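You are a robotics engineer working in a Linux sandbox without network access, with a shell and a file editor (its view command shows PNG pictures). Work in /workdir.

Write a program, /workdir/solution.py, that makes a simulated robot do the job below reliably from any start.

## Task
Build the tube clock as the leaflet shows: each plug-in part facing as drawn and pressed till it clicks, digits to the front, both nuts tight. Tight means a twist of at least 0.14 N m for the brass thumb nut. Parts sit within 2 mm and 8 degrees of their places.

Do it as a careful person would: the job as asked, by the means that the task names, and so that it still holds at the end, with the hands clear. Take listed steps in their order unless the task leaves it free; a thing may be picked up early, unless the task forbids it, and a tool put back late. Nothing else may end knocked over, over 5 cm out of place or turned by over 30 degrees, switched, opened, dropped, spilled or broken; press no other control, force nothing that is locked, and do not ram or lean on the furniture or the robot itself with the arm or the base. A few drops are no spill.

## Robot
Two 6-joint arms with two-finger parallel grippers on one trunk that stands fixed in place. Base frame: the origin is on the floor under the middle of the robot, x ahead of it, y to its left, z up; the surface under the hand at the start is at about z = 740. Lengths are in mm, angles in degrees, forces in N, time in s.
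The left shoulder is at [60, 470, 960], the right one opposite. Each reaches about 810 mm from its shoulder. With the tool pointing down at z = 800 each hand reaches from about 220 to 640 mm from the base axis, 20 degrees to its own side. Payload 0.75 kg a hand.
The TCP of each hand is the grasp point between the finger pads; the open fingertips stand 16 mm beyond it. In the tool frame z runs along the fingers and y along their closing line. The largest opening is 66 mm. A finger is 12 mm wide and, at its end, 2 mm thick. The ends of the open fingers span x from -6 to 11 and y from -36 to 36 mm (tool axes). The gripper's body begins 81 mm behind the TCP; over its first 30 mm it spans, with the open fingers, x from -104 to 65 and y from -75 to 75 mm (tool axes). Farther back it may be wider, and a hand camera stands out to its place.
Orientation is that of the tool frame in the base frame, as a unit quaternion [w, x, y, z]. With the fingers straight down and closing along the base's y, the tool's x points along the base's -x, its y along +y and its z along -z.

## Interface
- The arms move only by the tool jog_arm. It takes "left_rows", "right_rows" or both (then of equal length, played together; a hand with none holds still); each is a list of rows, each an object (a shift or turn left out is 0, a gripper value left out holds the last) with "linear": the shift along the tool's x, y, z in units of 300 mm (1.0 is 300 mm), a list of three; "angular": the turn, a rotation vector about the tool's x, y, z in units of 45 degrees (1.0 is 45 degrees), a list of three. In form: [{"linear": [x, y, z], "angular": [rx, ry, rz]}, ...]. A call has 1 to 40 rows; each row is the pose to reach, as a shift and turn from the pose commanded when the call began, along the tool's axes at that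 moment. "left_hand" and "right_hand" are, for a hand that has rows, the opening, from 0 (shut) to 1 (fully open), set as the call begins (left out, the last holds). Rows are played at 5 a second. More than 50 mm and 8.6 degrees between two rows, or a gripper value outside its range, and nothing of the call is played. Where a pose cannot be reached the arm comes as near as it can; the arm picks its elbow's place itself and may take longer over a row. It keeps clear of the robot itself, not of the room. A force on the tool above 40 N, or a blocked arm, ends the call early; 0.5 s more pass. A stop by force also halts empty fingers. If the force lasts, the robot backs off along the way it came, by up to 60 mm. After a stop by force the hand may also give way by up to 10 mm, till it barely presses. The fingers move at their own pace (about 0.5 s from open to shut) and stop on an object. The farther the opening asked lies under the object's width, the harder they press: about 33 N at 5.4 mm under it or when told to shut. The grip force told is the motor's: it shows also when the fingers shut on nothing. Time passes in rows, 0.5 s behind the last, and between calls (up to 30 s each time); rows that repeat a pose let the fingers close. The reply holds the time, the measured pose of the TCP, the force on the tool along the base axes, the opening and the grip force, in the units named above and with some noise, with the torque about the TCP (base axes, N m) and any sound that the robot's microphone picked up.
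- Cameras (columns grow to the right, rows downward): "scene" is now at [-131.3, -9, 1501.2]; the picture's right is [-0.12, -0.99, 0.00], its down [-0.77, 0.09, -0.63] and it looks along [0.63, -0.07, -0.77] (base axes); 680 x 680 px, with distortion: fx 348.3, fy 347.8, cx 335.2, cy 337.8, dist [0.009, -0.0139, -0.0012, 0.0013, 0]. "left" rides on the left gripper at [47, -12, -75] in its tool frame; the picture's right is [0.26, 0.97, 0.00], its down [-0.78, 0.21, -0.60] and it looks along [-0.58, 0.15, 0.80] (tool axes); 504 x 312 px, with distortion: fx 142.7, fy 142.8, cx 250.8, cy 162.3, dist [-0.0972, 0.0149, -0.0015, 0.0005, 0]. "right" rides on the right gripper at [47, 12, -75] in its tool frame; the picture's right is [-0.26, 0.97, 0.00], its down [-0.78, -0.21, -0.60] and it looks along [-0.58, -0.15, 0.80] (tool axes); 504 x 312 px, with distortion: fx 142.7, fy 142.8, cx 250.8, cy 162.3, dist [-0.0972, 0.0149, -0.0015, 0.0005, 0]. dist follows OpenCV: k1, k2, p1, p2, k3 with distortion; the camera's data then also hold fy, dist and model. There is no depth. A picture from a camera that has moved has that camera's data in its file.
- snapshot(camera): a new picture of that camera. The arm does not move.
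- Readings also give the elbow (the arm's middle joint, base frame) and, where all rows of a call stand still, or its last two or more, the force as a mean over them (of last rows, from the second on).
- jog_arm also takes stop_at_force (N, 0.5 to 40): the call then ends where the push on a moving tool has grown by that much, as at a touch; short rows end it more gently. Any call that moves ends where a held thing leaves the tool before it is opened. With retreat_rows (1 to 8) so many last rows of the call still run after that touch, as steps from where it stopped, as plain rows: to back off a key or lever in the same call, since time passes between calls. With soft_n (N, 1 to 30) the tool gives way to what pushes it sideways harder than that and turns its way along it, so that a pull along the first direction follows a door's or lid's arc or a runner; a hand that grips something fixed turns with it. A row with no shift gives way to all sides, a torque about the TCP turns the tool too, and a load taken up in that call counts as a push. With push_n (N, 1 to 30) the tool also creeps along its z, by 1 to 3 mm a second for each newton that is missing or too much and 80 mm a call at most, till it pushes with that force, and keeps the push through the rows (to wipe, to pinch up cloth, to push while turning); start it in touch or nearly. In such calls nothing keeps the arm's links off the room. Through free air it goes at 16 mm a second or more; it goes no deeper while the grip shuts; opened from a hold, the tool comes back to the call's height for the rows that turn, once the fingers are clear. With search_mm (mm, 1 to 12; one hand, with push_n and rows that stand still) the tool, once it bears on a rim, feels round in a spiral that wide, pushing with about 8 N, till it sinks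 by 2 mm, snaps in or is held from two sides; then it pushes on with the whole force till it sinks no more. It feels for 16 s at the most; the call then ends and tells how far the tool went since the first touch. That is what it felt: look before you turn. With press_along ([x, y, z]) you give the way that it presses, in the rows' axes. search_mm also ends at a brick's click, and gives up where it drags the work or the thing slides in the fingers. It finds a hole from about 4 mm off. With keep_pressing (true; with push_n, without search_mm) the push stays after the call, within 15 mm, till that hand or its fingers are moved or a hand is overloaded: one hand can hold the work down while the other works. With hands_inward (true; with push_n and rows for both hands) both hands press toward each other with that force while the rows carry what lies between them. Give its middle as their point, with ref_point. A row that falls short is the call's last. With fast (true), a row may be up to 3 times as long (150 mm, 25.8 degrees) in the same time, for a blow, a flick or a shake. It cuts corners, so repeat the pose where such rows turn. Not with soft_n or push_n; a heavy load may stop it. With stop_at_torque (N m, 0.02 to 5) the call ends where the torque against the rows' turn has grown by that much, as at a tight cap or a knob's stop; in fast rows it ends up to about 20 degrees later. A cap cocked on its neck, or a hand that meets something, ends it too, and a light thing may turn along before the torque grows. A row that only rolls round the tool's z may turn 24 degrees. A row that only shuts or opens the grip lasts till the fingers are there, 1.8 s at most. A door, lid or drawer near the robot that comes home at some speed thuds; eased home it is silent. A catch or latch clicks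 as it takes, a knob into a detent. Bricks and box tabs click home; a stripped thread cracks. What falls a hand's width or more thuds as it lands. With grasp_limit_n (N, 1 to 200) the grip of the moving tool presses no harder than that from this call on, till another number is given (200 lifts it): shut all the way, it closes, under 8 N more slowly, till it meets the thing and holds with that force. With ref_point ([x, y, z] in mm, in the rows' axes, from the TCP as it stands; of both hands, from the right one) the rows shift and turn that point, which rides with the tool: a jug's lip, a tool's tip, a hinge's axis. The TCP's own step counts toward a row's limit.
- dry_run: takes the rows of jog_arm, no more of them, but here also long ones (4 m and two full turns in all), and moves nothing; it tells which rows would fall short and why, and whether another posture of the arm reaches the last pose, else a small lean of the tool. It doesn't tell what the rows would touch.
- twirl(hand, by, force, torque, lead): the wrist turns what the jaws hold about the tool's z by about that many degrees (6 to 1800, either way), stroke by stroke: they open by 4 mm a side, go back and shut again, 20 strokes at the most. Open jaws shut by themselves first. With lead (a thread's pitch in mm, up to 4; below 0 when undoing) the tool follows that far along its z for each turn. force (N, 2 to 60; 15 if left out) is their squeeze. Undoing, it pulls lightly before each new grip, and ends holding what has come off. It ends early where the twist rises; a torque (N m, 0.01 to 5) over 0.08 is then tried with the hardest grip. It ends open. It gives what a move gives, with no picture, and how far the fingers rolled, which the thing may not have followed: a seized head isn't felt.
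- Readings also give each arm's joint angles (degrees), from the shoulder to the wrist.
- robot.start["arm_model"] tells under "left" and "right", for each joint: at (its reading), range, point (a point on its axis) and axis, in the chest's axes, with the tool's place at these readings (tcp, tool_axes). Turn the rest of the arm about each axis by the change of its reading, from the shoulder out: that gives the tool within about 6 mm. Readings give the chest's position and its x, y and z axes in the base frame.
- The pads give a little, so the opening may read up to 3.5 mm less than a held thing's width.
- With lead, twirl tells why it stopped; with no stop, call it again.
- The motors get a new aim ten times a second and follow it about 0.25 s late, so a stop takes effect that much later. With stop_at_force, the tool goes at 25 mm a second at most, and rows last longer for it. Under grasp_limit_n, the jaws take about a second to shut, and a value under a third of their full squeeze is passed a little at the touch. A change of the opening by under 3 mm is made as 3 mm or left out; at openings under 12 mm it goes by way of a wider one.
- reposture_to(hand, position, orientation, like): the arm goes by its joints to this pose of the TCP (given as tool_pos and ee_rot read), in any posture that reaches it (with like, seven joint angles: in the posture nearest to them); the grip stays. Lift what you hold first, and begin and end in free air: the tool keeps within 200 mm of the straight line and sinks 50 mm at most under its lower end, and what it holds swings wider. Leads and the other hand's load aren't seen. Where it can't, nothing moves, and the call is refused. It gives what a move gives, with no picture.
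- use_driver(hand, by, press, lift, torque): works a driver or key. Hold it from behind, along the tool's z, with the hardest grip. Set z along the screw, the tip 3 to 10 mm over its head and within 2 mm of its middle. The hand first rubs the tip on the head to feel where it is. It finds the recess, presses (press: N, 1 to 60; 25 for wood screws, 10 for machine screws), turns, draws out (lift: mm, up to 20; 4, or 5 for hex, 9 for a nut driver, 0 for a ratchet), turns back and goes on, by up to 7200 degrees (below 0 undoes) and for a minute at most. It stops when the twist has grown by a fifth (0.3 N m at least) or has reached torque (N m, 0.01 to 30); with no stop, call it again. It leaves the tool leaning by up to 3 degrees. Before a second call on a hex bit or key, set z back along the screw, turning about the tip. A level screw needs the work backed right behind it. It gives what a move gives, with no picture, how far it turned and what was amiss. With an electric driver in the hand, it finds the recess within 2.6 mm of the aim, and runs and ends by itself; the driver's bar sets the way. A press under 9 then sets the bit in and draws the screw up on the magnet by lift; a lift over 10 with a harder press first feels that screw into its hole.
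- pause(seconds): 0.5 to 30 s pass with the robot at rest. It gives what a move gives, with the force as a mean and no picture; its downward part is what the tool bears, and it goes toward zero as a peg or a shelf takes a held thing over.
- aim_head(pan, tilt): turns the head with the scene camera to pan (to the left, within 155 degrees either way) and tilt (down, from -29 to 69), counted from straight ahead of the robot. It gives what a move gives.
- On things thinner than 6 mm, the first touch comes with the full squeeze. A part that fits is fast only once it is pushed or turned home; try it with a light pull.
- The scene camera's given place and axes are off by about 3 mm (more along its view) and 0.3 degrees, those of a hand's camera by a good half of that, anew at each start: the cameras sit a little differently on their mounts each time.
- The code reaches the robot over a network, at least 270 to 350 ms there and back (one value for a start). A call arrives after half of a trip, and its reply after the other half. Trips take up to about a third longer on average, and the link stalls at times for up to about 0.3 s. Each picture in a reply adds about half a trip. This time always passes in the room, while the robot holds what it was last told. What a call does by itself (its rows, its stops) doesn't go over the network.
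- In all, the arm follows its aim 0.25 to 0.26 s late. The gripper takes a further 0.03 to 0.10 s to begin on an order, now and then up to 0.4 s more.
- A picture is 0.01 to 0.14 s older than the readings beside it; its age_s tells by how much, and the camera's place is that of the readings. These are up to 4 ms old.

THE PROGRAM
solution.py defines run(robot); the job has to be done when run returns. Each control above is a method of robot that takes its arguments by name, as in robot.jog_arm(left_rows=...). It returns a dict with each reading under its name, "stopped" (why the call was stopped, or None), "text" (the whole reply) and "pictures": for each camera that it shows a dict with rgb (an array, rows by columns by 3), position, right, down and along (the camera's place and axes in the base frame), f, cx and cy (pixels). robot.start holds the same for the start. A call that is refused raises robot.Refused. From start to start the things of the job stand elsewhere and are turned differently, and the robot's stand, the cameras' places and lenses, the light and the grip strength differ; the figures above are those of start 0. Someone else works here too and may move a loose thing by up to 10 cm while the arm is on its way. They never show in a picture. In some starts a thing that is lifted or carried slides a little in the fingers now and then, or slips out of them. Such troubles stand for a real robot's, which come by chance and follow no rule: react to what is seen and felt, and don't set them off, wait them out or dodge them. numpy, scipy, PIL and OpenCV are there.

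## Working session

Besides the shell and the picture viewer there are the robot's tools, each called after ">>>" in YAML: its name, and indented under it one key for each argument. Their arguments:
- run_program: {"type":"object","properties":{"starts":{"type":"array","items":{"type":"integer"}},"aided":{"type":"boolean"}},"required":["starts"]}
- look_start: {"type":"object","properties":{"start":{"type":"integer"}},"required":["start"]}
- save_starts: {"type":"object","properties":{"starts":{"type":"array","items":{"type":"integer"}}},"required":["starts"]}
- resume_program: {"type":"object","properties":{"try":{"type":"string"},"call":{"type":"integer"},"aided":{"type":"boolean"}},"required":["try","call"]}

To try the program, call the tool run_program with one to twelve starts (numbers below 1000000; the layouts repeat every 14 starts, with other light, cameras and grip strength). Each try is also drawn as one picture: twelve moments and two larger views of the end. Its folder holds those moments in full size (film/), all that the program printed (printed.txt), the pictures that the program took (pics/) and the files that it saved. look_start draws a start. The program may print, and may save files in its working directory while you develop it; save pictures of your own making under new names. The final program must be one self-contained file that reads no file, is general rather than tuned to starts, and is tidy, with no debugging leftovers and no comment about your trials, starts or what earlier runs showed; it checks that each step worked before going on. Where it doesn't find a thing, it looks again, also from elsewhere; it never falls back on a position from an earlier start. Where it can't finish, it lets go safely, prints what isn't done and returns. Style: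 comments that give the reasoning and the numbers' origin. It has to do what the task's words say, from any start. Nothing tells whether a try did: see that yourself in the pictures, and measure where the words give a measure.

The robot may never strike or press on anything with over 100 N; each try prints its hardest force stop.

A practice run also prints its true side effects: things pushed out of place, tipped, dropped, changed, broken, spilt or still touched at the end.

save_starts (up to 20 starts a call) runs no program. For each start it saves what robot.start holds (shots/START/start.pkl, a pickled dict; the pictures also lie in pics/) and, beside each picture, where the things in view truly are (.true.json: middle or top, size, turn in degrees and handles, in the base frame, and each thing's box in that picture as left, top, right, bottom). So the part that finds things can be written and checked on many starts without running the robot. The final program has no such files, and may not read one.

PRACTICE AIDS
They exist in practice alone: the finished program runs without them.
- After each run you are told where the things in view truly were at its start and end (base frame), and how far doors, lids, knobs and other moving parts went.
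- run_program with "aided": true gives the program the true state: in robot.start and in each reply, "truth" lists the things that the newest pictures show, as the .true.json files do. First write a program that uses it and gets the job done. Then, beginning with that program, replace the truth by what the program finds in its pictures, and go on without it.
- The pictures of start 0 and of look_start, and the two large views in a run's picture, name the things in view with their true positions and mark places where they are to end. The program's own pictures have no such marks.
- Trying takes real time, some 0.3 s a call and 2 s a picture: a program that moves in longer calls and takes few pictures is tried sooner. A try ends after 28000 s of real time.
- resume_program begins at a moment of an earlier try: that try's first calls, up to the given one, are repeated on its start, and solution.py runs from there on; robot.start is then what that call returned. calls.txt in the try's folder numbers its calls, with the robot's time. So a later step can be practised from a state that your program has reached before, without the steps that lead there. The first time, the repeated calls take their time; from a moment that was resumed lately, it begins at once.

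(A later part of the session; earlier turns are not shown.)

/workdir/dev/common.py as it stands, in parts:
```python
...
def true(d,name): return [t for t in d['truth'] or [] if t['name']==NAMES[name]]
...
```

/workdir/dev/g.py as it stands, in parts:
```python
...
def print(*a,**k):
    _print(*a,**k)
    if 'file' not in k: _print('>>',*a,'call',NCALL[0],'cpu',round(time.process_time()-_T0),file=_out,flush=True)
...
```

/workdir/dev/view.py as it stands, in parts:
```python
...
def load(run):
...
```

```bash
cd /workdir; cat src/85_steps.py src/90_run.py; cat dev/g.py dev/build.sh
```

```text
# ----------------------------------------------------------------------------
# The job.
# ----------------------------------------------------------------------------

# Where the base is built on: across the robot, digits toward it, near enough for both arms to reach all of it.
WORK_PLACE = level(300, -20, TABLE, -90)
# How nearly a part is aimed: about the play between it and its socket, hole or stud.
PLAY = {"sleeve": 0.6, "plate": 0.45, "nut": 0.6, "tube": 0.8}
# The torques at which tightening strokes stop.  The reading is some 0.03 N m unsure, so it takes two stops well
# over the 0.14 N m asked for; a weak grip slips on the knurl at about 0.2.
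TORQUES = (0.2, 0.2, 0.2, 0.2, 0.18, 0.18, 0.17, 0.17)


class Job(Handling):
    def prepare(self):
        """Calibrates the arms and brings the base to where both can work on it."""
        first = self.nearest(self.bench.base)
        if first not in self.ready():
            self.learn_arms((first, VIEWS))
        if self.astray(0) or self.in_the_way(self.bench.base):
            self.place_base()
            self.survey()
        self.learn_arms(*((arm, VIEWS[3:6] if arm in self.ready() else VIEWS) for arm in (first, self.other(first))))

    def astray(self, more):
        """Whether the base is too far from the work place or too near the deck; more widens the limits."""
        off = gap(self.bench.base, WORK_PLACE)
        return norm(off[:2]) > 90 + more or abs(off[5]) > 12 + more or off[0] < -10 - more

    def in_the_way(self, place):
        """The things that would leave a finger no room beside a base at that place."""
        return [thing for thing in self.bench.loose
                if room_around(carry(thing.frame, thing.cloud()), [(place, (110, 35, 50))]) < 18]

    def place_base(self):
        bench, hemmed_in = self.bench, self.in_the_way(self.bench.base)

        def cost(place):
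            off = gap(place, WORK_PLACE)
            return 0.2 * abs(off[0]) + 0.15 * abs(off[1]) + 0.2 * abs(off[5]) + sum(
                100 if thing in hemmed_in or thing.racked or thing.kind.large else 12 for thing in self.in_the_way(place))

        place = min((nudged(WORK_PLACE, (x, y, 0, 0, 0, yaw)) for x in range(0, 61, 15) for y in range(-40, 61, 20)
                     for yaw in (0, -10, 10)), key=cost)
        for thing in self.in_the_way(place):
            if thing not in hemmed_in:
                self.check_lie(thing)
                self.shift(thing, place)
        taken = self.take(Thing(KINDS["base"], upright(bench.base, TABLE)), [(0, place)])
        if taken is None:
            raise Trouble("the base is out of reach")
        self.see_held(taken[0], taken[0].look())
        self.set_down(*taken)

    def check_lie(self, thing):
        if thing.kind.part in self.bench.lost and not (thing.kind.large or thing.racked or thing.perched):
            self.stand_up(thing)

    def fetch(self, name):
        """Takes up a part of this kind.  Gives the arm and the part's pose on the base."""
        bench = self.bench
        if not bench.of_kind(name):
            self.hunt(name)
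        # The near row of tubes goes first, as it hides the far one.
        thing = min(bench.of_kind(name), key=lambda thing: (not thing.perched, thing.racked, bench.misses(thing), thing.frame[0, 3]))
        self.check_lie(thing)
        for shifts in range(4):
            if name == "tube" and not thing.perched:
                self.face_tube(thing)
            base = upright(bench.base, TABLE)
            taken = self.take(thing, [(self.seat_cost(name, seat), base @ seat @ level(0, 0, 0, yaw))
                                      for seat in bench.wanted(name) for yaw in (ALL_ROUND if thing.kind.round else [0])])
            if taken is not None:
                return taken[0], inv(base) @ taken[1]
            # If a handier place does not help, it may take the other arm to reach the seat.
            self.shift(thing, base, hand_over=shifts == 1)
        raise Trouble(f"no grip for the {name}")

    def seat_cost(self, name, seat):
        """A tube's seat beside another tube suits few grips, so it is filled as soon as one does."""
        beside = any(thing.kind.name == "tube" and apart(thing.frame, seat) < 30 for thing in self.bench.mounted)
        return 4.0 if name == "tube" and not beside else 0.0

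    def book(self, thing, seat, height):
        thing.frame = pose((*seat[:2, 3], height))
        self.bench.mounted.append(thing)

    def push_home(self, arm, forces):
        """Presses harder and harder till the click."""
        for force in forces:
            if not self.link.latched:
                arm.press(-Z * force, TIP)

    def set_module(self, arm, seat):
        """Sets a module into its socket, where it stands 2 mm lower than on the rim."""
        socket = Mouth(self.bench, "base", seat, RIM, 0.4)
        rim = Mouth(self.bench, "base", shifted(seat, (-2.5 * np.sign(seat[0, 3] - 10), 2.5, 0)), RIM, 1.0)
        self.hover(arm, rim)
        # Pictures leave the module's height in doubt along their line of sight, so it is felt on the rim first.
        higher = np.clip(self.land(arm, rim, 4), -2.5, 3.0)
        frame = arm.tool @ arm.hold
        sight = frame[:3, 3] - (arm.tool @ arm.mount)[:3, 3]
        arm.hold = inv(arm.tool) @ shifted(frame, sight * higher / sight[2])
        for _ in self.pecks(arm, socket):
            self.land(arm, socket, 3)
            # The socket rubs; more than 5 N would tip a module that stands on the rim.
            arm.press(-4 * Z, TIP)
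            # Fingertips that end low on the module meet the rim before it is down.
            if socket.depth(arm) > np.clip(carry(inv(arm.hold), PAD)[:, 2].min() - 0.8, 0.8, 1.5):
                return

    def set_tube(self, arm, seat):
        """Takes a tube through its hole in the plate and into the ring under that."""
        self.insert(arm, Mouth(self.bench, "base", seat, PLATE_TOP, PLAY["tube"]), PLATE_TOP - RIM)
        ring = Mouth(self.bench, "base", seat, RING_TOP, 0.5)
        for count in self.pecks(arm, ring):
            if count:
                self.land(arm, ring, 4)
            arm.press(-8 * Z, TIP)
            if ring.depth(arm) > 2.3:
                return

    def plug_in(self, arm, seat):
        """Sets a module or a tube into its socket and presses it till it clicks."""
        bench, thing, self.link.latched = self.bench, arm.held, False
        tube = thing.kind.name == "tube"
        (self.set_tube if tube else self.set_module)(arm, seat)
        self.push_home(arm, (16, 21) if tube else (10,))
        thing.frame = bench.base @ shifted(seat, Z)
        bench.loose.append(thing)
        self.let_go(arm)
        if not self.link.latched:
            # The fingers cannot follow a module into its socket, so the last push comes from above.
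            self.press_on(carry(seat, Z * thing.kind.size[-1]), (8, 15, 21, 28))
        if not self.link.latched:
            raise Trouble(f"the {thing.kind.name} does not click home")
        bench.loose.remove(thing)
        self.book(thing, seat, SEATED)

    def press_on(self, point, forces):
        """Presses on a point of the clock with the shut fingers upright; leaning ones would press with a corner."""
        bench = self.bench
        arm = self.nearest(bench.base @ pose(point))
        grip = max((Grip(point[:2], pointing(heading), point[2], point[2] + 3, 0, 0, 0).tool for heading in (0, 180)),
                   key=lambda grip: grip[:3, 0] @ (inv(bench.base) @ arm.tool)[:3, 0])
        arm.grip(0)
        self.go(arm, shifted(bench.base @ grip, 25 * Z))
        self.see_base(arm, arm.look())
        arm.move(shifted(bench.base @ grip, 8 * Z), pace=10)
        arm.settle(shifted(bench.base @ grip, 6 * Z), 0.8, 3)
        arm.move(shifted(bench.base @ grip, -2 * Z), pace=3, free=False)
        self.push_home(arm, forces)
        arm.ease()
        arm.move(arm.tool @ pose(-40 * Z), pace=8, free=False)

    def slip_on(self, arm, seat):
        """Lets a sleeve, the plate or a nut down over the studs.  A nut stops where its thread begins."""
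        thing = arm.held
        rest = NUT_LOOSE if thing.kind.name == "nut" else seat[2, 3]
        self.insert(arm, Mouth(self.bench, "base", seat, STUD, PLAY[thing.kind.name]), STUD - rest)
        self.book(thing, seat, rest)
        self.let_go(arm, 16)

    def bed_plate(self, arm, plate):
        """The plate may hang askew on a stud; a light push beside that stud lets it drop."""
        for _ in range(3):
            holes = carry(self.see_mounted(arm, plate)[1], plate.kind.feet)
            high = holes[holes[:, 2].argmax()]
            if high[2] < PLATE_SEAT + 2.5:
                return
            self.link.latched = False
            self.press_on(np.array([0.85 * high[0], 12, PLATE_TOP]), (3,))
        raise Trouble("the plate does not lie flat on the sleeves")

    def mount(self, name):
        arm, seat = self.fetch(name)
        thing = arm.held
        if name in PLUGS or name == "tube":
            self.plug_in(arm, seat)
        else:
            self.slip_on(arm, seat)
        if name == "plate":
            self.bed_plate(arm, thing)
        print(f"{name}: in place")

    def mounted(self, name):
        return [thing for thing in self.bench.mounted if thing.kind.name == name]

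    def grip_mounted(self, thing, grip):
        """Grips a part of the clock; grip is the tool's pose from that part's foot.  Gives the arm."""
        bench, width = self.bench, 2 * thing.kind.size[0]
        arm = self.nearest(bench.base @ thing.frame)
        if apart(arm.tool, bench.base @ thing.frame @ grip) > 20 or arm.tool[2, 3] > (bench.base @ thing.frame @ grip)[2, 3] + 10:
            arm.grip(width + 13)
            above = 12 + thing.kind.size[-1] - carry(grip, TIP)[2]
            self.go(arm, bench.base @ thing.frame @ grip @ pose(-above * Z))
        else:
            arm.move(shifted(bench.base @ thing.frame @ grip, 4 * Z))
        self.see_base(arm, arm.look())
        self.descend(arm, bench.base @ thing.frame @ grip)
        arm.settle(bench.base @ thing.frame @ grip, 0.8, 2)
        arm.grip(0)
        if not -4.5 < arm.opening - width < 1.5:
            if arm.opening < 10 and thing.kind.name == "nut" and not thing.snug:
                bench.mounted.remove(thing)
                bench.lost["nut"] = arm.tool[:3, 3]
            self.let_go(arm, width + 13 - arm.opening)
            raise Trouble(f"the {thing.kind.name} is not between the fingers")
        arm.held, arm.emptied, arm.hold = thing, False, inv(grip)
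        return arm

    def grip_nut(self, nut, spin, aside=0.0):
        """Grips a nut from straight above at a spin of the wrist, so many mm off the wrist's axis."""
        at = self.bench.base @ nut.frame
        arm = self.nearest(at)
        return self.grip_mounted(nut, pose(19 * Z, pointing(arm.outward(at[:3, 3]) - spin - yaw_of(at)))
                                 @ pose((arm.bend[0, 3] - aside, arm.bend[1, 3], 0)))

    def loosen_grip(self, arm):
        arm.ease()
        arm.grip(34)
        arm.held = None

    def run_down(self, nut):
        """Turns a nut down by strokes of the wrist till it meets the plate.  A stroke fills one call's 40 rows."""
        for _ in range(12):
            arm = self.grip_nut(nut, -150)
            stroke = [arm.joints + angle * WRIST for angle in np.arange(1, 40) * 7.7]
            nut.snug = "torque" in str(arm.follow(stroke, hold=0, free=False, stop_at_torque=0.06)["stopped"])
            self.loosen_grip(arm)
            # The thread's pitch is 0.75 mm.
            nut.frame[2, 3] = max(nut.frame[2, 3] - 0.75 * (arm.joints[5] - stroke[0][5]) / 360, NUT_SEAT)
            if nut.snug:
                return arm.move(arm.tool @ pose(-40 * Z), pace=8)
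        raise Trouble("the nut does not come down")

    def tighten(self, nut):
        """Tightens a nut while the other hand holds the clock by the other one; the base alone turns at 0.16 N m."""
        far_nut = next(other for other in self.mounted("nut") if other is not nut)
        place, far = (self.bench.base @ thing.frame for thing in (nut, far_nut))
        heading = heading_of((place - far)[:3, 3])
        # The helping hand leans away from the working one.
        helper = self.grip_mounted(far_nut, Grip((0, 0), pointing(heading - yaw_of(far), 35), 2.5, 13, 0, 0, 0).tool)
        # The hand's short side, the camera's, faces the other hand as far as the wrist's range allows.
        spin = np.clip(wrap(self.nearest(place).outward(place[:3, 3]) - heading) - 40, -165, 85)
        reached = []
        for torque in TORQUES:
            arm = self.grip_nut(nut, spin, 1.5)
            stroke = [arm.order + angle * WRIST for angle in np.arange(1, 40) * 1.5]
            if "torque" in str(arm.play(stroke, stop_at_torque=torque)["stopped"]):
                reached.append(torque)
            self.loosen_grip(arm)
            if len(reached) == 2:
                break
        self.let_go(arm, 0)
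        self.let_go(helper, 14)
        nut.snug = nut.done = len(reached) == 2
        if not nut.done:
            raise Trouble("the nut does not get tight")
        nut.frame[2, 3] = NUT_SEAT
        print(f"nut: tight at {min(reached)} N m")

    def align_tube(self, tube):
        """A tube that has turned a little in the fingers still clicks home; it is twisted to the front and pressed again.

        It is held from front and back, where its neighbours leave room.
        """
        for _ in range(4):
            error = self.see_facing(tube)
            if abs(error) < 4.5 and self.link.latched:
                tube.done = True
                return print(f"tube: {abs(error):.0f} degrees from the front")
            at = self.bench.base @ tube.frame
            arm = self.grip_mounted(tube, max((pose(61 * Z, pointing(heading + error / 2)) for heading in (0, 180)),
                                              key=lambda grip: self.nearest(at).leeway(at @ grip)))
            arm.play([arm.order + WRIST * error * min(step / 5, 1) for step in range(1, 8)])
            self.push_home(arm, (10, 16, 21))
            self.let_go(arm)
        raise Trouble("a tube does not come to face the front")

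    def build(self):
        """Does what is left of the leaflet's steps, in their order."""
        self.survey()
        if len(self.ready()) < 2:
            self.prepare()
        elif self.astray(15) and not self.mounted("plate"):
            # Someone has moved the base; once the plate is on, there is no taking it by its rings.
            self.place_base()
            self.survey()
        for name, _ in STEPS:
            while True:
                # A nut is run down at once, as it lies loose on its stud.
                for nut in self.mounted("nut"):
                    if not nut.snug:
                        self.run_down(nut)
                if not self.bench.wanted(name):
                    break
                self.mount(name)
            for thing in self.mounted(name):
                if name in ("nut", "tube") and not thing.done and thing.tries < 3:
                    thing.tries += 1
                    (self.tighten if name == "nut" else self.align_tube)(thing)
        for arm in self.arms:
            self.park(arm)

    def left_to_do(self):
        left = [f"{len(self.bench.wanted(name))} x {name}" for name, _ in STEPS if self.bench.wanted(name)]
        return left + [step for name, step in (("nut", "tightening a nut"), ("tube", "turning a tube to the front"))
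                       for thing in self.mounted(name) if not thing.done]


def finish(job):
    """Builds on after each trouble, till the same step has failed twelve times."""
    failures, left = 0, None
    while failures < 12:
        try:
            if failures:
                job.clear_hands()
            job.build()
            break
        except (Trouble, job.link.robot.Refused) as trouble:
            print(f"Trouble: {trouble}.")
            failures, left = failures + 1 if job.left_to_do() == left else 1, job.left_to_do()
    try:
        job.clear_hands()
        for arm in job.arms:
            job.park(arm)
    except (Trouble, job.link.robot.Refused) as trouble:
        print(f"Trouble: {trouble}.")
    print("Not done: " + ", ".join(job.left_to_do()) + "." if job.left_to_do() else "The clock is built.")


def run(robot):
    finish(Job(robot))

# ---- dev harness
import time, pickle, os, sys, types, atexit, traceback, glob, copyreg
np.set_printoptions(suppress=True,precision=1,linewidth=200)
_out=open('out.txt','w'); _T0=time.process_time()
def _f(x):
    if isinstance(x,(float,np.floating)): return round(float(x),2)
    if isinstance(x,np.ndarray): return '['+' '.join(f'{v:.1f}' for v in x.ravel())+']'
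    return x
def say(*a): print(*map(_f,a),file=_out,flush=True)
GRIPF={}; SHOTS=[]; MOVES=[]; TRUTH={}; NCALL=[0]; JOB=[None]
NAMES={'base':'clock base','plate':'gold cover plate','rack':'tube rack','chip':'controller chip','red module':'red power module','blue module':'blue timer module','buzzer':'round buzzer','sleeve':'black sleeve','nut':'brass thumb nut','tube':'digit tube'}
_call=Link.call
def _logged(self,name,**kw):
    r=_call(self,name,**kw); NCALL[0]+=1
    if r.get('truth'): TRUTH['last']=r['truth']['things'] if isinstance(r['truth'],dict) else r['truth']
    GRIPF.update({s:r[s+'_grip_force'] for s in ('left','right') if s+'_grip_force' in r})
    if r.get('heard'): say('   HEARD',r['heard'],NCALL[0])
    extra=[l for l in r['text'].split('\n') if l.split(':')[0] not in r and 'joints allow' not in l and l.strip()]
    if name!='snapshot' and (extra or r['stopped'] or 'push_n' in kw): say('   call',NCALL[0],str(r['stopped'])[:64],str(extra)[:200] if extra else '',*[r[k] for k in r if 'since the first' in k])
    if name=='snapshot' and kw['camera']=='scene': SHOTS.append(dict(tag='scene',side='scene',picture={k:v for k,v in r['pictures']['scene'].items() if k!='rgb'},call=NCALL[0],truth=TRUTH.get('last')))
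    return r
Link.call=_logged
_look=Arm.look
def _look2(self):
    s=_look(self)
    SHOTS.append(dict(tag=sys._getframe(1).f_code.co_name,side=self.side,camera=s.camera,joints=self.joints.copy(),opening=self.opening,mount=self.mount.copy(),blur=self.lens.blur,call=NCALL[0],truth=TRUTH.get('last'),held=self.held and (self.held.kind.name,self.hold.copy()),base=JOB[0].bench.base))
    return s
Arm.look=_look2
_learn=Arm.learn
def _learn2(self,short,way,travel):
    MOVES.append((self.side,NCALL[0],self.joints.copy(),short.copy(),way.copy(),travel,self.sag.copy(),self.slack.copy(),self.opening,self.held and self.held.kind.name)); _learn(self,short,way,travel)
Arm.learn=_learn2
LAST={}
_fit=fit
def fit(*a,**k):
    m=_fit(*a,**k); LAST['m']=m; ALLM.append(m); del ALLM[:-6]; return m
ALLM=[]; SPOTS=[]
_spot=spot
def spot(*a,**k):
    r=_spot(*a,**k); SPOTS.append(r[0]); return r
def vs(name,F):
    if name not in KINDS or (name in LIES and 0):
        c=[t for t in TRUTH.get('last') or [] if t['name']==NAMES[name.split(' ',1)[1]]]
        if not c: return ''
        t=min(c,key=lambda t:norm(F[:2,3]-t['centre'][:2])); return f"err {_f(F[:2,3]-t['centre'][:2])} tilt {t.get('tilt')} z {t['foot_top_z']}"
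    c=[t for t in TRUTH.get('last') or [] if t['name']==NAMES[name]]
    if not c: return ''
    h=KINDS[name].size[-1] if name!='base' else 49; mid=carry(F,(0,0,h/2)); t=min(c,key=lambda t:norm(mid-t['centre']))
    d=mid-t['centre']; d[2]=mid[2]-sum(t['foot_top_z'])/2
    return f"err {_f(d)}"+('' if KINDS[name].round else f" {wrap(yaw_of(F)-t['yaw'],180 if name=='rack' else 360):.1f}")+(f" tilt {t['tilt']}" if t.get('tilt') else '')
def hook(cls,name,after=None,before=None):
    f=getattr(cls,name)
    def g(*a,**k):
        c=before(*a,**k) if before else None
        r=f(*a,**k)
        if after: after(r,c,*a,**k)
        return r
    setattr(cls,name,g)
def n_(): return f"#{len(SHOTS)-1}"
hook(Looking,'see_base',lambda r,c,j,arm,shot: (VERB or LAST['m'].score<.6 or norm(gap(j.bench.base,c)[:3])>2.5) and say('   base',n_(),LAST['m'].score,LAST['m'].shown,'moved',gap(j.bench.base,c)[[0,1,2,5]],vs('base',j.bench.base)),lambda j,arm,shot:j.bench.base)
def _ms(): return ' '.join('%.2f'%m.score for m in ALLM[-4:])
hook(Looking,'see_loose',lambda r,c,j,arm,t,s: say('   loose',n_(),t.kind.name,MER[-1] if MER else _ms(),'moved',gap(t.frame,c)[[0,1,5]],vs(t.kind.name,t.frame)),lambda j,arm,t,s:(ALLM.clear(),MER.clear(),t.frame)[2])
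hook(Looking,'see_held',lambda r,c,j,arm,shot: say('   held',n_(),r,*(['moved',gap(arm.hold,c)] if arm.hold is not c else []),vs(arm.held.kind.name,arm.tool@arm.hold)),lambda j,arm,shot:arm.hold)
hook(Looking,'survey',lambda r,c,j: say('survey',n_(),'base',vs('base',j.bench.base),'|'.join(t.kind.name[:4]+' '+_vv(t) for t in j.bench.loose if not t.racked),'rack',j.bench.rack is not None and vs('rack',j.bench.rack)))
def _vv(t):
    s=vs(t.kind.name,t.frame); return s.replace('err ','') if s else str(_f(t.frame[:2,3]))
hook(Looking,'hunt',lambda r,c,j,name: say('hunt found',n_(),[_vv(t) for t in j.bench.of_kind(name)]),lambda j,name:say('== hunt',name,NCALL[0]))
hook(Handling,'take',lambda r,c,j,t,*a,**k: r and say('  took',t.kind.name,'open',r[0].opening,'grip',GRIPF[r[0].side],'call',NCALL[0]))
hook(Looking,'face_tube',lambda r,c,j,t: say('  face',n_(),len(SHOTS)-c,'views',LAST['m'].score,vs('tube',t.frame)),lambda j,t:len(SHOTS))
hook(Arm,'press',lambda r,c,arm,F,*a,**k: say('   press',-F[2],'F',arm.force,'moved',gap(arm.tool,c)[:3],arm.held and 'z %.1f'%((inv(JOB[0].bench.base)@arm.tool@arm.hold)[2,3])),lambda arm,*a,**k:arm.tool)
hook(Looking,'see_rack',lambda r,c,j,arm,shot: (VERB or LAST['m'].score<.62) and say('   rack',n_(),LAST['m'].score,LAST['m'].shown,vs('rack',j.bench.rack),'z',j.bench.rack[2,3]-740))
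hook(Looking,'learn_arm',lambda r,c,j,arm,v: say('learn',arm.side,len(arm.views),'blur',arm.lens.blur,'mount',arm.mount[:3,3]-arm.told_mount[:3,3],'off',arm.offsets,'stand',arm.stand,vs('base',j.bench.base)))
hook(Looking,'see_mounted',lambda r,c,j,arm,t: say('  mounted',n_(),t.kind.name,r[0],gap(r[1],t.frame),'true',vs(t.kind.name,j.bench.base@t.frame)))
hook(Handling,'land',lambda r,c,j,arm,m,d: say('  land',np.array(m.aside),NCALL[0]-c,'calls depth',r,'at',m.feet(arm,arm.tool)[:,:2]),lambda *a:NCALL[0])
hook(Handling,'lower',lambda r,c,j,arm,m,d: say('  lower',d,'depth',m.depth(arm),'F',arm.force))
hook(Handling,'feel_table',lambda r,c,j,arm,t,g: say('   table',arm.side,t.frame[2,3]-c[2,3],vs(t.kind.name,t.frame)),lambda j,arm,t,g:t.frame)
hook(Looking,'see_gripped',lambda r,c,j,arm: say('   gripped',n_(),LAST['m'].score,'moved',gap(arm.hold,c)[[0,1,2,5]],'tip',carry(inv(arm.hold),PAD)[:,2].min(),vs(arm.held.kind.name,arm.tool@arm.hold)),lambda j,arm:arm.hold)
def nuts_(): return [(t['foot_top_z'][0],t['yaw']) for t in TRUTH.get('last') or [] if 'nut' in t['name']]
hook(Job,'run_down',lambda r,c,j,*a: say('  down',NCALL[0]-c,'calls',nuts_()),lambda *a:NCALL[0])
hook(Looking,'see_facing',lambda r,c,j,t: say('  facing',n_(),len(SHOTS)-c,'views',r,'true',vs('tube',j.bench.base@t.frame)),lambda j,t:len(SHOTS))
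hook(Looking,'examine',lambda r,c,j,t: say('  examined',n_(),t.kind.name,t.frame[:2,3],vs(t.kind.name,t.frame)))
_rc=recognise; MER=[]
def recognise(shot,kind,*a,**k):
    r=_rc(shot,kind,*a,**k); MER.append('%.2f'%r[0])
    if sys._getframe(1).f_code.co_name in ('examine','<listcomp>') and a[1]==6: EXM.setdefault(kind,[]).append(r[0])
    return r
EXM={}
_ex=Looking.examine
def _ex2(self,t):
    EXM.clear()
    try: return _ex(self,t)
    finally: say('  lies',n_(),' | '.join(k.name[:3]+' '+' '.join('%.2f'%v for v in V) for k,V in EXM.items()))
Looking.examine=_ex2
hook(Job,'align_tube',None,lambda j,t:(say('== align call',NCALL[0]),save(j)))
hook(Job,'tighten',lambda r,c,j,*a: say('  nuts',nuts_()))
def _rec(job):
    say('== recover call',NCALL[0],'last shot',n_(),'last scores',_ms()); say(*[l.strip()[19:] for l in EXC[-1].split('\n') if 'File' in l and not l.endswith('in g')][-5:]); save(job)
hook(Handling,'clear_hands',None,_rec)
EXC=['']
def _ti(self,*a): Exception.__init__(self,*a); EXC.append(''.join(traceback.format_stack()[:-1]))
Trouble.__init__=_ti
hook(Job,'prepare',None,lambda j:save(j))
_plan=plan
def plan(arms,thing,*a,**k):
    r=_plan(arms,thing,*a,**k)
    say('  plan',thing.kind.name,thing.frame[:2,3],yaw_of(thing.frame),*(['none'] if r is None else [r[0].side,'lean %.0f roll %.0f'%tuple(-np.degrees(np.arcsin(r[1].tool[2,:2]))),'w',r[1].width,'to',r[2][:2,3],'leeway',r[0].leeway(thing.frame@r[1].tool),r[0].leeway(r[2]@r[1].tool)])); return r
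_print=print
def print(*a,**k):
    _print(*a,**k)
    if 'file' not in k: _print('>>',*a,'call',NCALL[0],'cpu',round(time.process_time()-_T0),file=_out,flush=True)
VERB=False
def dump(): pickle.dump(SHOTS,open('log.pkl','wb')); pickle.dump(MOVES,open('moves.pkl','wb'))
class _P(pickle.Pickler):
    def persistent_id(self,o):
        if isinstance(o,Kind): return ('kind',o.part,LIES[o.part].index(o) if o.fallen else 0)
        if isinstance(o,Lens): return ('lens',[k for k,v in self.lenses.items() if v is o][0],o.blur)
        if o is self.robot: return ('robot',)
def save(job):
    dump()
    with open(f'state{NCALL[0]}.pkl','wb') as f:
        p=_P(f); p.robot=job.link.robot; p.lenses={a.side:a.lens for a in job.arms}|{'scene':job.bench.lens}; p.dump(job)
    if not os.path.exists('lenses.pkl'): pickle.dump({k:dict(rgb=np.zeros((v.height,v.width),bool),f=v.focus[0],fy=v.focus[1],cx=v.middle[0],cy=v.middle[1],dist=v.dist) for k,v in p.lenses.items()},open('lenses.pkl','wb'))
def restore(robot,run,call):
    d=glob.glob(f'/workdir/runs/{run}*/state{call}.pkl')[0]; L=pickle.load(open(os.path.dirname(d)+'/lenses.pkl','rb'))
    class U(pickle.Unpickler):
        def persistent_load(self,i):
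            if i[0]=='kind': return LIES[i[1]][i[2]] if len(i)>2 and i[2] else KINDS[i[1]]
            if i[0]=='robot': return robot
            if not isinstance(L[i[1]],Lens): L[i[1]]=Lens(L[i[1]])
            L[i[1]].blur=i[2]; return L[i[1]]
    NCALL[0]=call; return U(open(d,'rb')).load()
hook(Job,'mount',None,lambda j,name:(say('==',name,'call',NCALL[0]),save(j)))
hook(Job,'tighten',None,lambda j,*a:(say('== tighten call',NCALL[0]),save(j)))
hook(Job,'place_base',None,lambda j,*a:(say('== place_base call',NCALL[0]),save(j)))
_m=types.ModuleType('sol'); sys.modules['sol']=_m
for _k,_v in list(globals().items()):
    if isinstance(_v,type) and _v.__module__==__name__: _v.__module__='sol'; setattr(_m,_k,_v)
def run(robot):
    job=JOB[0]=restore(robot,*RESUME) if RESUME else Job(robot)
    try: main(job)
    except Exception: say(*[l for l in traceback.format_exc().split('\n') if 'File' in l and not l.endswith('in g')][-5:],traceback.format_exc().split('\n')[-2]); _print('FAILED')
    finally: dump()
RESUME=None
def main(job): finish(job)
Thing.seen=False; Thing.doubted=False; Thing.fumbles=0; Bench.stale=False
#!/bin/bash
cd /workdir; cat src/[0-9]*.py "$@" > solution.py
```

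```bash
cd /workdir; ls runs/055_start39 | head -50; cut -c1-260 runs/055_start39/out.txt | sed -n 1,400p | grep -n -v '^   \(held\|press\|HEARD\)' | awk 'length>0' | sed -n 1,140p
```

```text
calls.txt
film
film.png
lenses.pkl
log.pkl
moves.pkl
out.txt
pics
printed.txt
solution.py
state125.pkl
state18.pkl
state183.pkl
state237.pkl
state245.pkl
state249.pkl
state261.pkl
state265.pkl
state280.pkl
state284.pkl
state299.pkl
state3.pkl
state303.pkl
state313.pkl
state317.pkl
state332.pkl
state336.pkl
state351.pkl
state355.pkl
state370.pkl
state374.pkl
state388.pkl
state392.pkl
state404.pkl
state408.pkl
state420.pkl
state424.pkl
state439.pkl
state72.pkl
1:survey #0 base err [-8.8 -2.4 0.0] 0.6 plat [-13.1 -3.2 0.0] 0.3|slee [107.3 126.8 0.0]|nut [-14.2 0.2 0.0]|nut [-12.3 -2.3 0.0]|slee [-9.6 -2.2 0.0]|chip [-8.0 -1.7 0.0] -10.0|red  [-10.6 -5.7 0.0] -7.0|blue [-9.8 -0.5 -0.5] 13.0|buzz [544.2 -521.8] rack 
2:learn right 7 blur 0.45 mount [-1.4 1.2 -1.8] off [-0.1 -0.0 0.1 1.5 -0.6 -3.3] stand [-2.4 -1.8 0.0] err [-3.1 1.8 0.0] 0.7
3:== place_base call 18
4:  plan base [496.9 -106.2] -73.26 right lean -0 roll -0 w 19 to [300.0 0.0] leeway 12.93 20.02
5:   loose #8 base 0.92 moved [0.2 0.2 -0.1] err [-2.9 2.1 0.0] 0.7
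6:   loose #9 base 0.88 moved [0.4 0.8 0.2] err [-2.5 2.9 0.0] 0.8
7:   gripped #10 0.84 moved [0.8 -0.1 -0.0 -0.1] tip 19.46 err [-3.3 2.1 0.0] -0.0
8:  took base open 17.2 grip 28.8 call 37
10:survey #12 base err [-1.3 1.0 0.0] -0.5 slee [-5.0 2.9 0.0]|nut [-8.5 4.4 0.0]|nut [-6.6 1.9 0.0]|slee [-3.9 1.9 0.0]|chip [-2.3 2.5 0.0] -10.0|red  [-4.9 -1.5 0.0] -7.0|blue [-4.1 3.7 -0.5] 13.0|plat [-7.5 0.9 0.0] 0.2 rack 
11:learn right 10 blur 0.45 mount [-1.4 1.2 -1.8] off [-0.2 -0.1 0.1 1.5 -0.6 -3.2] stand [-2.1 -1.5 0.0] err [-2.6 0.7 0.0] -0.4
12:learn left 7 blur 0.45 mount [1.6 0.7 -0.9] off [-0.1 0.2 -0.0 0.2 0.6 2.1] stand [-0.2 0.1 0.0] err [-2.4 0.6 0.0] -0.4
13:== chip call 72
14:  plan chip [287.6 -162.8] 36.0 right lean -5 roll -0 w 16 to [321.0 53.5] leeway 36.21 10.76
15:   loose #23 chip 0.71 moved [1.1 -2.2 9.5] err [-2.3 -0.0 0.0] -0.5
16:   loose #24 chip 0.78 moved [0.3 0.1 0.3] err [-1.9 0.1 0.0] -0.2
17:   table right 0.11 err [-2.0 0.1 0.1] -0.2
18:   gripped #25 0.8 moved [0.3 -0.2 0.0 0.8] tip 3.17 err [-1.1 -0.1 -0.4] 1.0 tilt 1
19:  took chip open 14.5 grip 28.9 call 89
22:  land [0.0 0.0] 2 calls depth 1.03 at [0.6 0.9]
23:  land [0.0 0.0] 10 calls depth 1.45 at [-0.0 0.4]
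29:>> chip: in place call 125 cpu 58
30:== red module call 125
31:  plan red module [472.0 150.2] -120.0 left lean -5 roll -0 w 18 to [320.6 -0.6] leeway 18.96 14.42
32:   loose #29 red module 0.90 moved [3.0 1.6 7.1] err [-2.9 -0.2 0.0] 0.1
33:   loose #30 red module 0.89 moved [0.0 -0.0 0.5] err [-2.9 -0.2 0.0] 0.5
34:   table left -1.34 err [-2.9 -0.6 -1.3] 0.5
35:   gripped #31 0.92 moved [0.3 0.2 0.0 -0.1] tip 3.38 err [-2.5 -0.5 -1.8] -0.4
36:  took red module open 17.2 grip 28.8 call 147
39:  land [0.0 0.0] 4 calls depth 1.21 at [0.1 0.5]
40:  land [0.0 0.0] 7 calls depth 0.26 at [-1.1 -0.1]
46:>> red module: in place call 183 cpu 63
47:== blue module call 183
48:  plan blue module [462.8 -261.6] -150.0 right lean -0 roll -0 w 18 to [320.0 -40.6] leeway 29.24 23.86
49:   loose #35 blue module 0.85 moved [3.8 -2.6 -11.4] err [-1.3 0.7 -0.5] 1.6
50:   loose #36 blue module 0.88 moved [0.2 -0.0 -0.9] err [-1.1 0.7 -0.5] 0.6
51:  plan blue module [466.9 -264.3] -162.35 right lean -0 roll -0 w 18 to [320.0 -40.6] leeway 28.9 23.86
52:   loose #37 blue module 0.86 moved [-0.6 -0.0 -0.3] err [-1.7 0.6 -0.5] 0.4
53:   loose #38 blue module 0.87 moved [-0.2 -0.7 0.6] err [-1.9 -0.1 -0.5] 0.9
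54:   table right 0.36 err [-2.1 -0.1 -0.1] 0.9
55:   gripped #39 0.87 moved [-1.0 0.1 -0.0 0.2] tip 3.32 err [-1.2 1.5 -0.1] 0.8
56:  took blue module open 17.2 grip 28.9 call 203
59:  land [0.0 0.0] 3 calls depth 0.49 at [0.2 0.2]
60:  land [0.0 0.0] 7 calls depth 0.99 at [0.2 -0.9]
66:>> blue module: in place call 237 cpu 68
67:== buzzer call 237
68:== hunt buzzer 237
69:hunt found #44 ['[545.7 -516.5]']
70:  plan buzzer [545.7 -516.5] 0.0 right lean -0 roll -0 w 12 to [319.8 -70.4] leeway 24.4 28.23
71:>> Trouble: the buzzer is not where it was. call 245 cpu 70
72:== recover call 245 last shot #45 last scores 0.43 0.44 0.38
73: line 2376, in mount  line 2271, in fetch  line 1961, in take  line 1981, in approach  line 1781, in see_loose
74:survey #46 base err [-3.0 0.1 0.0] 0.1 slee [-6.1 2.6 0.0]|nut [-9.5 4.1 0.0]|nut [-7.6 1.6 0.0]|slee [-5.0 1.6 0.0]|plat [-8.5 0.3 0.0] 0.1|buzz [-76.4 -242.2 0.0] rack 
75:== buzzer call 249
76:  examined #49 fallen buzzer [503.6 -534.4] 
77:  lies #49 buz 0.24 0.52 0.06 0.25 0.08 -0.59 | upt 0.66 0.60 0.57 0.67 0.61 0.48 | fal 0.75 0.76 0.77 0.75 0.76 0.76
78:  plan fallen buzzer [503.6 -534.4] 88.79 none
79:  plan fallen buzzer [503.6 -534.4] 88.79 right lean -0 roll -0 w 12.0 to [415.0 -375.0] leeway 30.01 31.52
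80:   loose #50 fallen buzzer 0.83 moved [-2.6 1.5 1.7] err [-61.0 -256.9] tilt 0 z [740.0, 752.0]
81:>> Trouble: the fallen buzzer is not where it was. call 261 cpu 83
82:== recover call 261 last shot #51 last scores 0.83 0.81 0.83
83: line 2170, in stand_up  line 2151, in shift  line 1961, in take  line 1981, in approach  line 1781, in see_loose
84:survey #52 base err [-3.1 0.1 0.0] 0.1 slee [-6.1 2.6 0.0]|nut [-9.5 4.1 0.0]|nut [-7.6 1.6 0.0]|slee [-5.0 1.6 0.0]|plat [-8.5 0.3 0.0] 0.1|buzz [485.6 -518.2] rack 
85:== buzzer call 265
86:  examined #55 fallen buzzer [503.6 -527.4] 
87:  lies #55 buz 0.06 0.00 0.09 0.05 0.16 -0.72 | upt 0.64 0.61 0.52 0.64 0.61 0.50 | fal 0.73 0.74 0.80 0.72 0.74 0.78
88:  plan fallen buzzer [503.6 -527.4] 90.48 none
89:  plan fallen buzzer [503.6 -527.4] 90.48 right lean 5 roll -0 w 12.0 to [415.0 -375.0] leeway 32.53 26.76
90:   loose #56 fallen buzzer 0.79 moved [-1.2 -5.1 -0.9] err [-59.6 -256.5] tilt 0 z [740.0, 752.0]
91:   loose #57 fallen buzzer 0.73 moved [1.7 -4.2 1.4] 
92:   call 280 stopped in row 9 (right hand): the force on the tool passed its  
93:>> Trouble: the right hand has met something. call 280 cpu 102
94:== recover call 280 last shot #57 last scores 0.68 0.68 0.73
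95: line 1963, in take  line 2011, in close_on  line 1996, in feel_table  line 1040, in move  line 1003, in follow
96:survey #58 base err [-3.0 0.1 0.0] 0.1 slee [-6.1 2.6 0.0]|nut [-9.5 4.1 0.0]|nut [-7.6 1.6 0.0]|slee [-5.0 1.6 0.0]|fall [504.1 -536.7]|plat [-8.5 0.3 0.0] 0.1 rack 
97:== buzzer call 284
98:  examined #61 fallen buzzer [501.0 -532.0] 
99:  lies #61 buz 0.29 0.53 -0.28 0.00 0.16 -1.25 | upt 0.63 0.60 0.57 0.64 0.59 0.51 | fal 0.70 0.65 0.60 0.73 0.63 0.58
100:  plan fallen buzzer [501.0 -532.0] 91.88 none
101:  plan fallen buzzer [501.0 -532.0] 91.88 right lean 5 roll -0 w 12.0 to [415.0 -375.0] leeway 30.45 24.62
102:   loose #62 fallen buzzer 0.68 moved [-3.6 5.6 -2.1] err [-64.6 -250.3] tilt 0 z [740.0, 752.0]
103:   loose #63 fallen buzzer 0.76 moved [0.4 0.7 -0.5] err [-64.2 -249.7] tilt 0 z [740.0, 752.0]
104:   call 299 stopped in row 8 (right hand): the force on the tool passed its  
105:>> Trouble: the right hand has met something. call 299 cpu 119
106:== recover call 299 last shot #63 last scores 0.54 0.76 0.55
107: line 1963, in take  line 2011, in close_on  line 1996, in feel_table  line 1040, in move  line 1003, in follow
108:survey #64 base err [-3.0 0.1 0.0] 0.1 slee [-6.1 2.6 0.0]|nut [-9.5 4.1 0.0]|nut [-7.6 1.6 0.0]|slee [-5.0 1.6 0.0]|fall [-64.2 -249.7] tilt 0 z [740.0, 752.0]|plat [-8.4 0.3 0.0] 0.0 rack 
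109:== buzzer call 303
110:  examined #67 fallen buzzer [501.8 -527.3] 
111:  lies #67 buz 0.10 -0.01 -0.35 0.11 0.02 -0.63 | upt 0.61 0.60 0.51 0.64 0.60 0.45 | fal 0.77 0.52 0.69 0.79 0.66 0.76
112:  plan fallen buzzer [501.8 -527.3] 89.38 none
113:  plan fallen buzzer [501.8 -527.3] 89.38 right lean -0 roll -0 w 12.0 to [390.0 -375.0] leeway 30.4 28.58
114:>> Trouble: the fallen buzzer is not where it was. call 313 cpu 132
115:== recover call 313 last shot #68 last scores 0.82 0.83 0.82
116: line 2170, in stand_up  line 2151, in shift  line 1961, in take  line 1981, in approach  line 1781, in see_loose
117:survey #69 base err [-3.0 0.0 0.0] 0.1 slee [-6.1 2.6 0.0]|nut [-9.5 4.1 0.0]|nut [-7.6 1.6 0.0]|slee [-5.0 1.6 0.0]|plat [-8.5 0.3 0.0] 0.0|buzz [-17.8 -239.3 0.0] rack 
118:== buzzer call 317
119:  examined #72 fallen buzzer [541.1 -528.1] 
120:  lies #72 buz 0.00 0.05 0.49 0.00 0.00 0.15 | upt 0.55 0.54 0.54 0.58 0.54 0.54 | fal 0.75 0.39 0.52 0.72 0.65 0.77
121:  plan fallen buzzer [541.1 -528.1] 90.39 none
122:  plan fallen buzzer [541.1 -528.1] 90.39 right lean 5 roll -0 w 12.0 to [440.0 -375.0] leeway 27.34 29.64
123:   loose #73 fallen buzzer 0.77 moved [2.5 -4.4 -3.3] err [-18.5 -256.5] tilt 0 z [740.0, 752.0]
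124:   loose #74 fallen buzzer 0.69 moved [0.4 0.6 -2.8] 
125:   call 332 stopped in row 10 (right hand): the force on the tool passed its 
126:>> Trouble: the right hand has met something. call 332 cpu 148
127:== recover call 332 last shot #74 last scores 0.69 0.69 0.67
128: line 1963, in take  line 2011, in close_on  line 1996, in feel_table  line 1040, in move  line 1003, in follow
129:survey #75 base err [-3.1 0.1 0.0] 0.2 slee [-6.1 2.6 0.0]|nut [-9.5 4.1 0.0]|nut [-7.6 1.6 0.0]|slee [-5.0 1.6 0.0]|fall [543.9 -531.9]|plat [-8.5 0.3 0.0] 0.1 rack 
130:== buzzer call 336
131:  examined #78 fallen buzzer [541.4 -527.1] 
132:  lies #78 buz 0.00 -0.06 -0.26 -0.80 0.25 -1.08 | upt 0.61 0.61 0.56 0.63 0.61 0.49 | fal 0.75 0.65 0.61 0.72 0.64 0.67
133:  plan fallen buzzer [541.4 -527.1] 89.75 none
134:  plan fallen buzzer [541.4 -527.1] 89.75 right lean 5 roll -0 w 12.0 to [490.0 -325.0] leeway 24.8 31.57
135:   loose #79 fallen buzzer 0.67 moved [-4.6 0.5 0.3] err [-25.2 -250.6] tilt 0 z [740.0, 752.0]
136:   loose #80 fallen buzzer 0.73 moved [0.9 1.0 -0.7] err [-24.4 -249.6] tilt 0 z [740.0, 752.0]
137:   call 351 stopped in row 9 (right hand): the force on the tool passed its  
138:>> Trouble: the right hand has met something. call 351 cpu 167
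139:== recover call 351 last shot #80 last scores 0.46 0.74 0.49
140: line 1963, in take  line 2011, in close_on  line 1996, in feel_table  line 1040, in move  line 1003, in follow
141:survey #81 base err [-3.1 0.0 0.0] 0.1 slee [-6.1 2.6 0.0]|nut [-9.5 4.1 0.0]|nut [-7.6 1.6 0.0]|slee [-5.0 1.6 0.0]|fall [-24.4 -249.6] tilt 0 z [740.0, 752.0]|plat [-8.4 0.2 0.0] 0.1 rack 
142:== buzzer call 355
143:  examined #84 fallen buzzer [541.7 -536.7] 
144:  lies #84 buz 0.32 -0.04 -0.40 0.00 0.00 0.00 | upt 0.62 0.60 0.56 0.66 0.61 0.51 | fal 0.75 0.55 0.73 0.81 0.71 0.73
145:  plan fallen buzzer [541.7 -536.7] -90.19 right lean 30 roll 0 w 12.0 to [490.0 -380.6] leeway 1.54 18.39
146:   loose #85 fallen buzzer 0.65 moved [4.5 -26.4 -9.5] err [-15.8 -287.1] tilt 0 z [740.0, 752.0]
147:   loose #86 fallen buzzer 0.71 moved [1.2 -0.0 -0.2] 
148:   call 370 stopped in row 5 (right hand): the force on the tool passed its  
149:>> Trouble: the right hand has met something. call 370 cpu 181
150:== recover call 370 last shot #86 last scores 0.70 0.70 0.71
151: line 1963, in take  line 2011, in close_on  line 1996, in feel_table  line 1040, in move  line 1003, in follow
152:survey #87 base err [-3.1 0.1 0.0] 0.1 slee [-6.1 2.6 0.0]|nut [-9.5 4.1 0.0]|nut [-7.6 1.6 0.0]|slee [-5.0 1.6 0.0]|plat [-8.5 0.3 0.0] 0.1|buzz [544.2 -515.3] rack 
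153:== buzzer call 374
154:  examined #90 fallen buzzer [540.9 -528.0] 
155:  lies #90 buz 0.32 -0.16 -0.46 0.00 0.00 -0.50 | upt 0.63 0.57 0.46 0.65 0.56 0.36 | fal 0.77 0.65 0.73 0.80 0.66 0.77
156:  plan fallen buzzer [540.9 -528.0] 92.63 none
157:  plan fallen buzzer [540.9 -528.0] 92.63 right lean 5 roll -0 w 12.0 to [415.0 -375.0] leeway 27.36 26.76
158:   loose #91 fallen buzzer 0.76 moved [2.2 -4.7 -2.2] err [-18.9 -256.7] tilt 0 z [740.0, 752.0]
159:   loose #92 fallen buzzer 0.70 moved [0.8 1.4 -4.0] 
160:>> Trouble: a finger has come down on something beside the fallen buzzer. call 388 cpu 200
161:== recover call 388 last shot #92 last scores 0.69 0.69 0.75
162: line 2170, in stand_up  line 2151, in shift  line 1963, in take  line 2011, in close_on  line 1999, in feel_table
```

```bash
cd /workdir; cat dev/common.py; cat dev/show.py; ls runs/055_start39/pics | head -8; python - <<'E'
import json,glob
for f in glob.glob('/workdir/shots/11/**/*scene*true.json',recursive=True):
    t=json.load(open(f)); t=t['things'] if isinstance(t,dict) else t
    for a in t: print(a['name'],a.get('centre'),a.get('size'),a.get('box'))
E
```

```text
import sys; sys.path.insert(0,'/workdir/dev')
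from view import *
import glob,json,os
from scipy.spatial.transform import Rotation
for _f in sorted(glob.glob('/workdir/src/[0-9]*.py')): exec(compile(open(_f).read(),_f,'exec'))
np.set_printoptions(suppress=True,precision=2,linewidth=200)
def q2R(q): return Rotation.from_quat([q[1],q[2],q[3],q[0]]).as_matrix()
def campose(p):
    u,_,v=np.linalg.svd(np.stack([p['right'],p['down'],p['along']],1)); return pose(p['position'],u@v)
def start(i): return pickle.load(open(f'/workdir/shots/{i}/start.pkl','rb'))
_S3=start(3); LENS={s:Lens(_S3['pictures'][s]) for s in ('left','right')}
def shot_of(d,lens=None):
    lens=lens or LENS[d['side']]
    return Shot(d['rgb'],lens,d['camera'],finger_mask(lens,d['mount'],d['opening']))
def crop(sh,p,r,size=240):
    c=sh.pixels(np.array(p,float)); k=size/(2*r*143/norm(np.array(p)-sh.camera[:3,3]))
    return cv2.warpAffine(sh.image,np.array([[k,0,size/2-k*c[0]],[0,k,size/2-k*c[1]]]),(size,size),flags=cv2.INTER_CUBIC)

def lenses(run):
    d=glob.glob(f'/workdir/runs/{run}*')[0]; L=pickle.load(open(d+'/lenses.pkl','rb')); out={}
    for k,v in L.items():
        if 'rgb' in v: out[k]=Lens(v)
        else: out[k]=Lens.__new__(Lens); out[k].__dict__.update(v)
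    return out
def shots(run):
    S=load(run); L=lenses(run)
    for d in S:
        if d['side']!='scene':
            L[d['side']].blur=d['blur']; d['lens']=L[d['side']]
    return S
def shot_of(d,lens=None):
    lens=lens or d.get('lens') or LENS[d['side']]
    return Shot(d['rgb'],lens,d['camera'],finger_mask(lens,d['mount'],d['opening']))

def state(run,call):
    d=glob.glob(f'/workdir/runs/{run}*')[0]; L=lenses(run); G=globals()
    class U(pickle.Unpickler):
        def find_class(self,m,n): return G[n] if m=='sol' else super().find_class(m,n)
        def persistent_load(self,i):
            if i[0]=='kind': return LIES[i[1]][i[2]] if len(i)>2 and i[2] else KINDS[i[1]]
            if i[0]=='robot': return None
            L[i[1]].blur=i[2]; return L[i[1]]
    return U(open(f'{d}/state{call}.pkl','rb')).load()
def states(run): return sorted(int(f.split('state')[-1][:-4]) for f in glob.glob(f'/workdir/runs/{run}*/state*.pkl'))
NAMES={'base':'clock base','plate':'gold cover plate','rack':'tube rack','chip':'controller chip','red module':'red power module','blue module':'blue timer module','buzzer':'round buzzer','sleeve':'black sleeve','nut':'brass thumb nut','tube':'digit tube'}
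def true(d,name): return [t for t in d['truth'] or [] if t['name']==NAMES[name]]
def trio(m,k=3): return [up(m.image,k),up(m.drawn,k),up(128+3*m.error,k)]
from common import *
# usage: show.py run cols scale idx...   (crop round the fingertips; scale<=1.5 shows whole pictures)
S=load(sys.argv[1]); cols=int(sys.argv[2]); k=float(sys.argv[3]); idx=[int(i) for i in sys.argv[4:]] or [i for i in range(len(S)) if S[i]['side']!='scene']
ims=[]
for i in idx:
    d=S[i]
    if d['side']=='scene' or k<=1.5: ims.append(up(d['rgb'],k)); continue
    c=LENS[d['side']].pixels(carry(inv(d['mount']),np.array([4.,0,18])))
    w,h=170,130; x0,y0=int(c[0]-w/2),int(c[1]-h*.55)
    ims.append(up(d['rgb'][y0:y0+h,x0:x0+w],k))
sheet(ims,cols,'/workdir/v/a.png',[f"{i} {S[i]['tag']}" for i in idx])
000_left.json
000_left.png
000_right.json
000_right.png
000_scene.json
000_scene.png
004_scene.json
004_scene.png
clock base [500.0, -108.0, 764.0] [220.0, 70.0, 49.0] [351, 332, 428, 364]
gold cover plate [617.0, 42.0, 753.0] [216.0, 58.0, 3.0] [308, 310, 376, 324]
black sleeve [643.0, -150.0, 749.0] [14.0, 14.0, 19.0] [399, 311, 404, 318]
black sleeve [525.0, -278.0, 749.0] [14.0, 14.0, 19.0] [443, 341, 449, 349]
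controller chip [291.0, -165.0, 744.0] [36.0, 16.0, 8.0] [406, 406, 421, 420]
red power module [478.0, 152.0, 748.0] [30.0, 18.0, 16.0] [297, 344, 309, 354]
blue timer module [468.0, -265.0, 746.0] [20.0, 18.0, 12.0] [439, 357, 448, 365]
brass thumb nut [640.0, -101.0, 746.0] [21.0, 21.0, 13.0] [383, 311, 390, 318]
brass thumb nut [680.0, -206.0, 746.0] [21.0, 21.0, 13.0] [414, 305, 421, 311]
digit tube [436.0, 304.0, 778.0] [19.0, 19.0, 67.0] [242, 340, 252, 356]
digit tube [443.0, 259.0, 778.0] [19.0, 19.0, 67.0] [259, 340, 268, 355]
digit tube [451.0, 213.0, 778.0] [19.0, 19.0, 67.0] [275, 339, 283, 354]
digit tube [488.0, 312.0, 778.0] [19.0, 19.0, 67.0] [245, 327, 254, 343]
digit tube [495.0, 267.0, 778.0] [19.0, 19.0, 67.0] [260, 326, 268, 342]
digit tube [502.0, 221.0, 778.0] [19.0, 19.0, 67.0] [275, 326, 284, 341]
key switch [483.0, -351.0, 748.0] [16.0, 16.0, 15.0] [469, 355, 476, 361]
```

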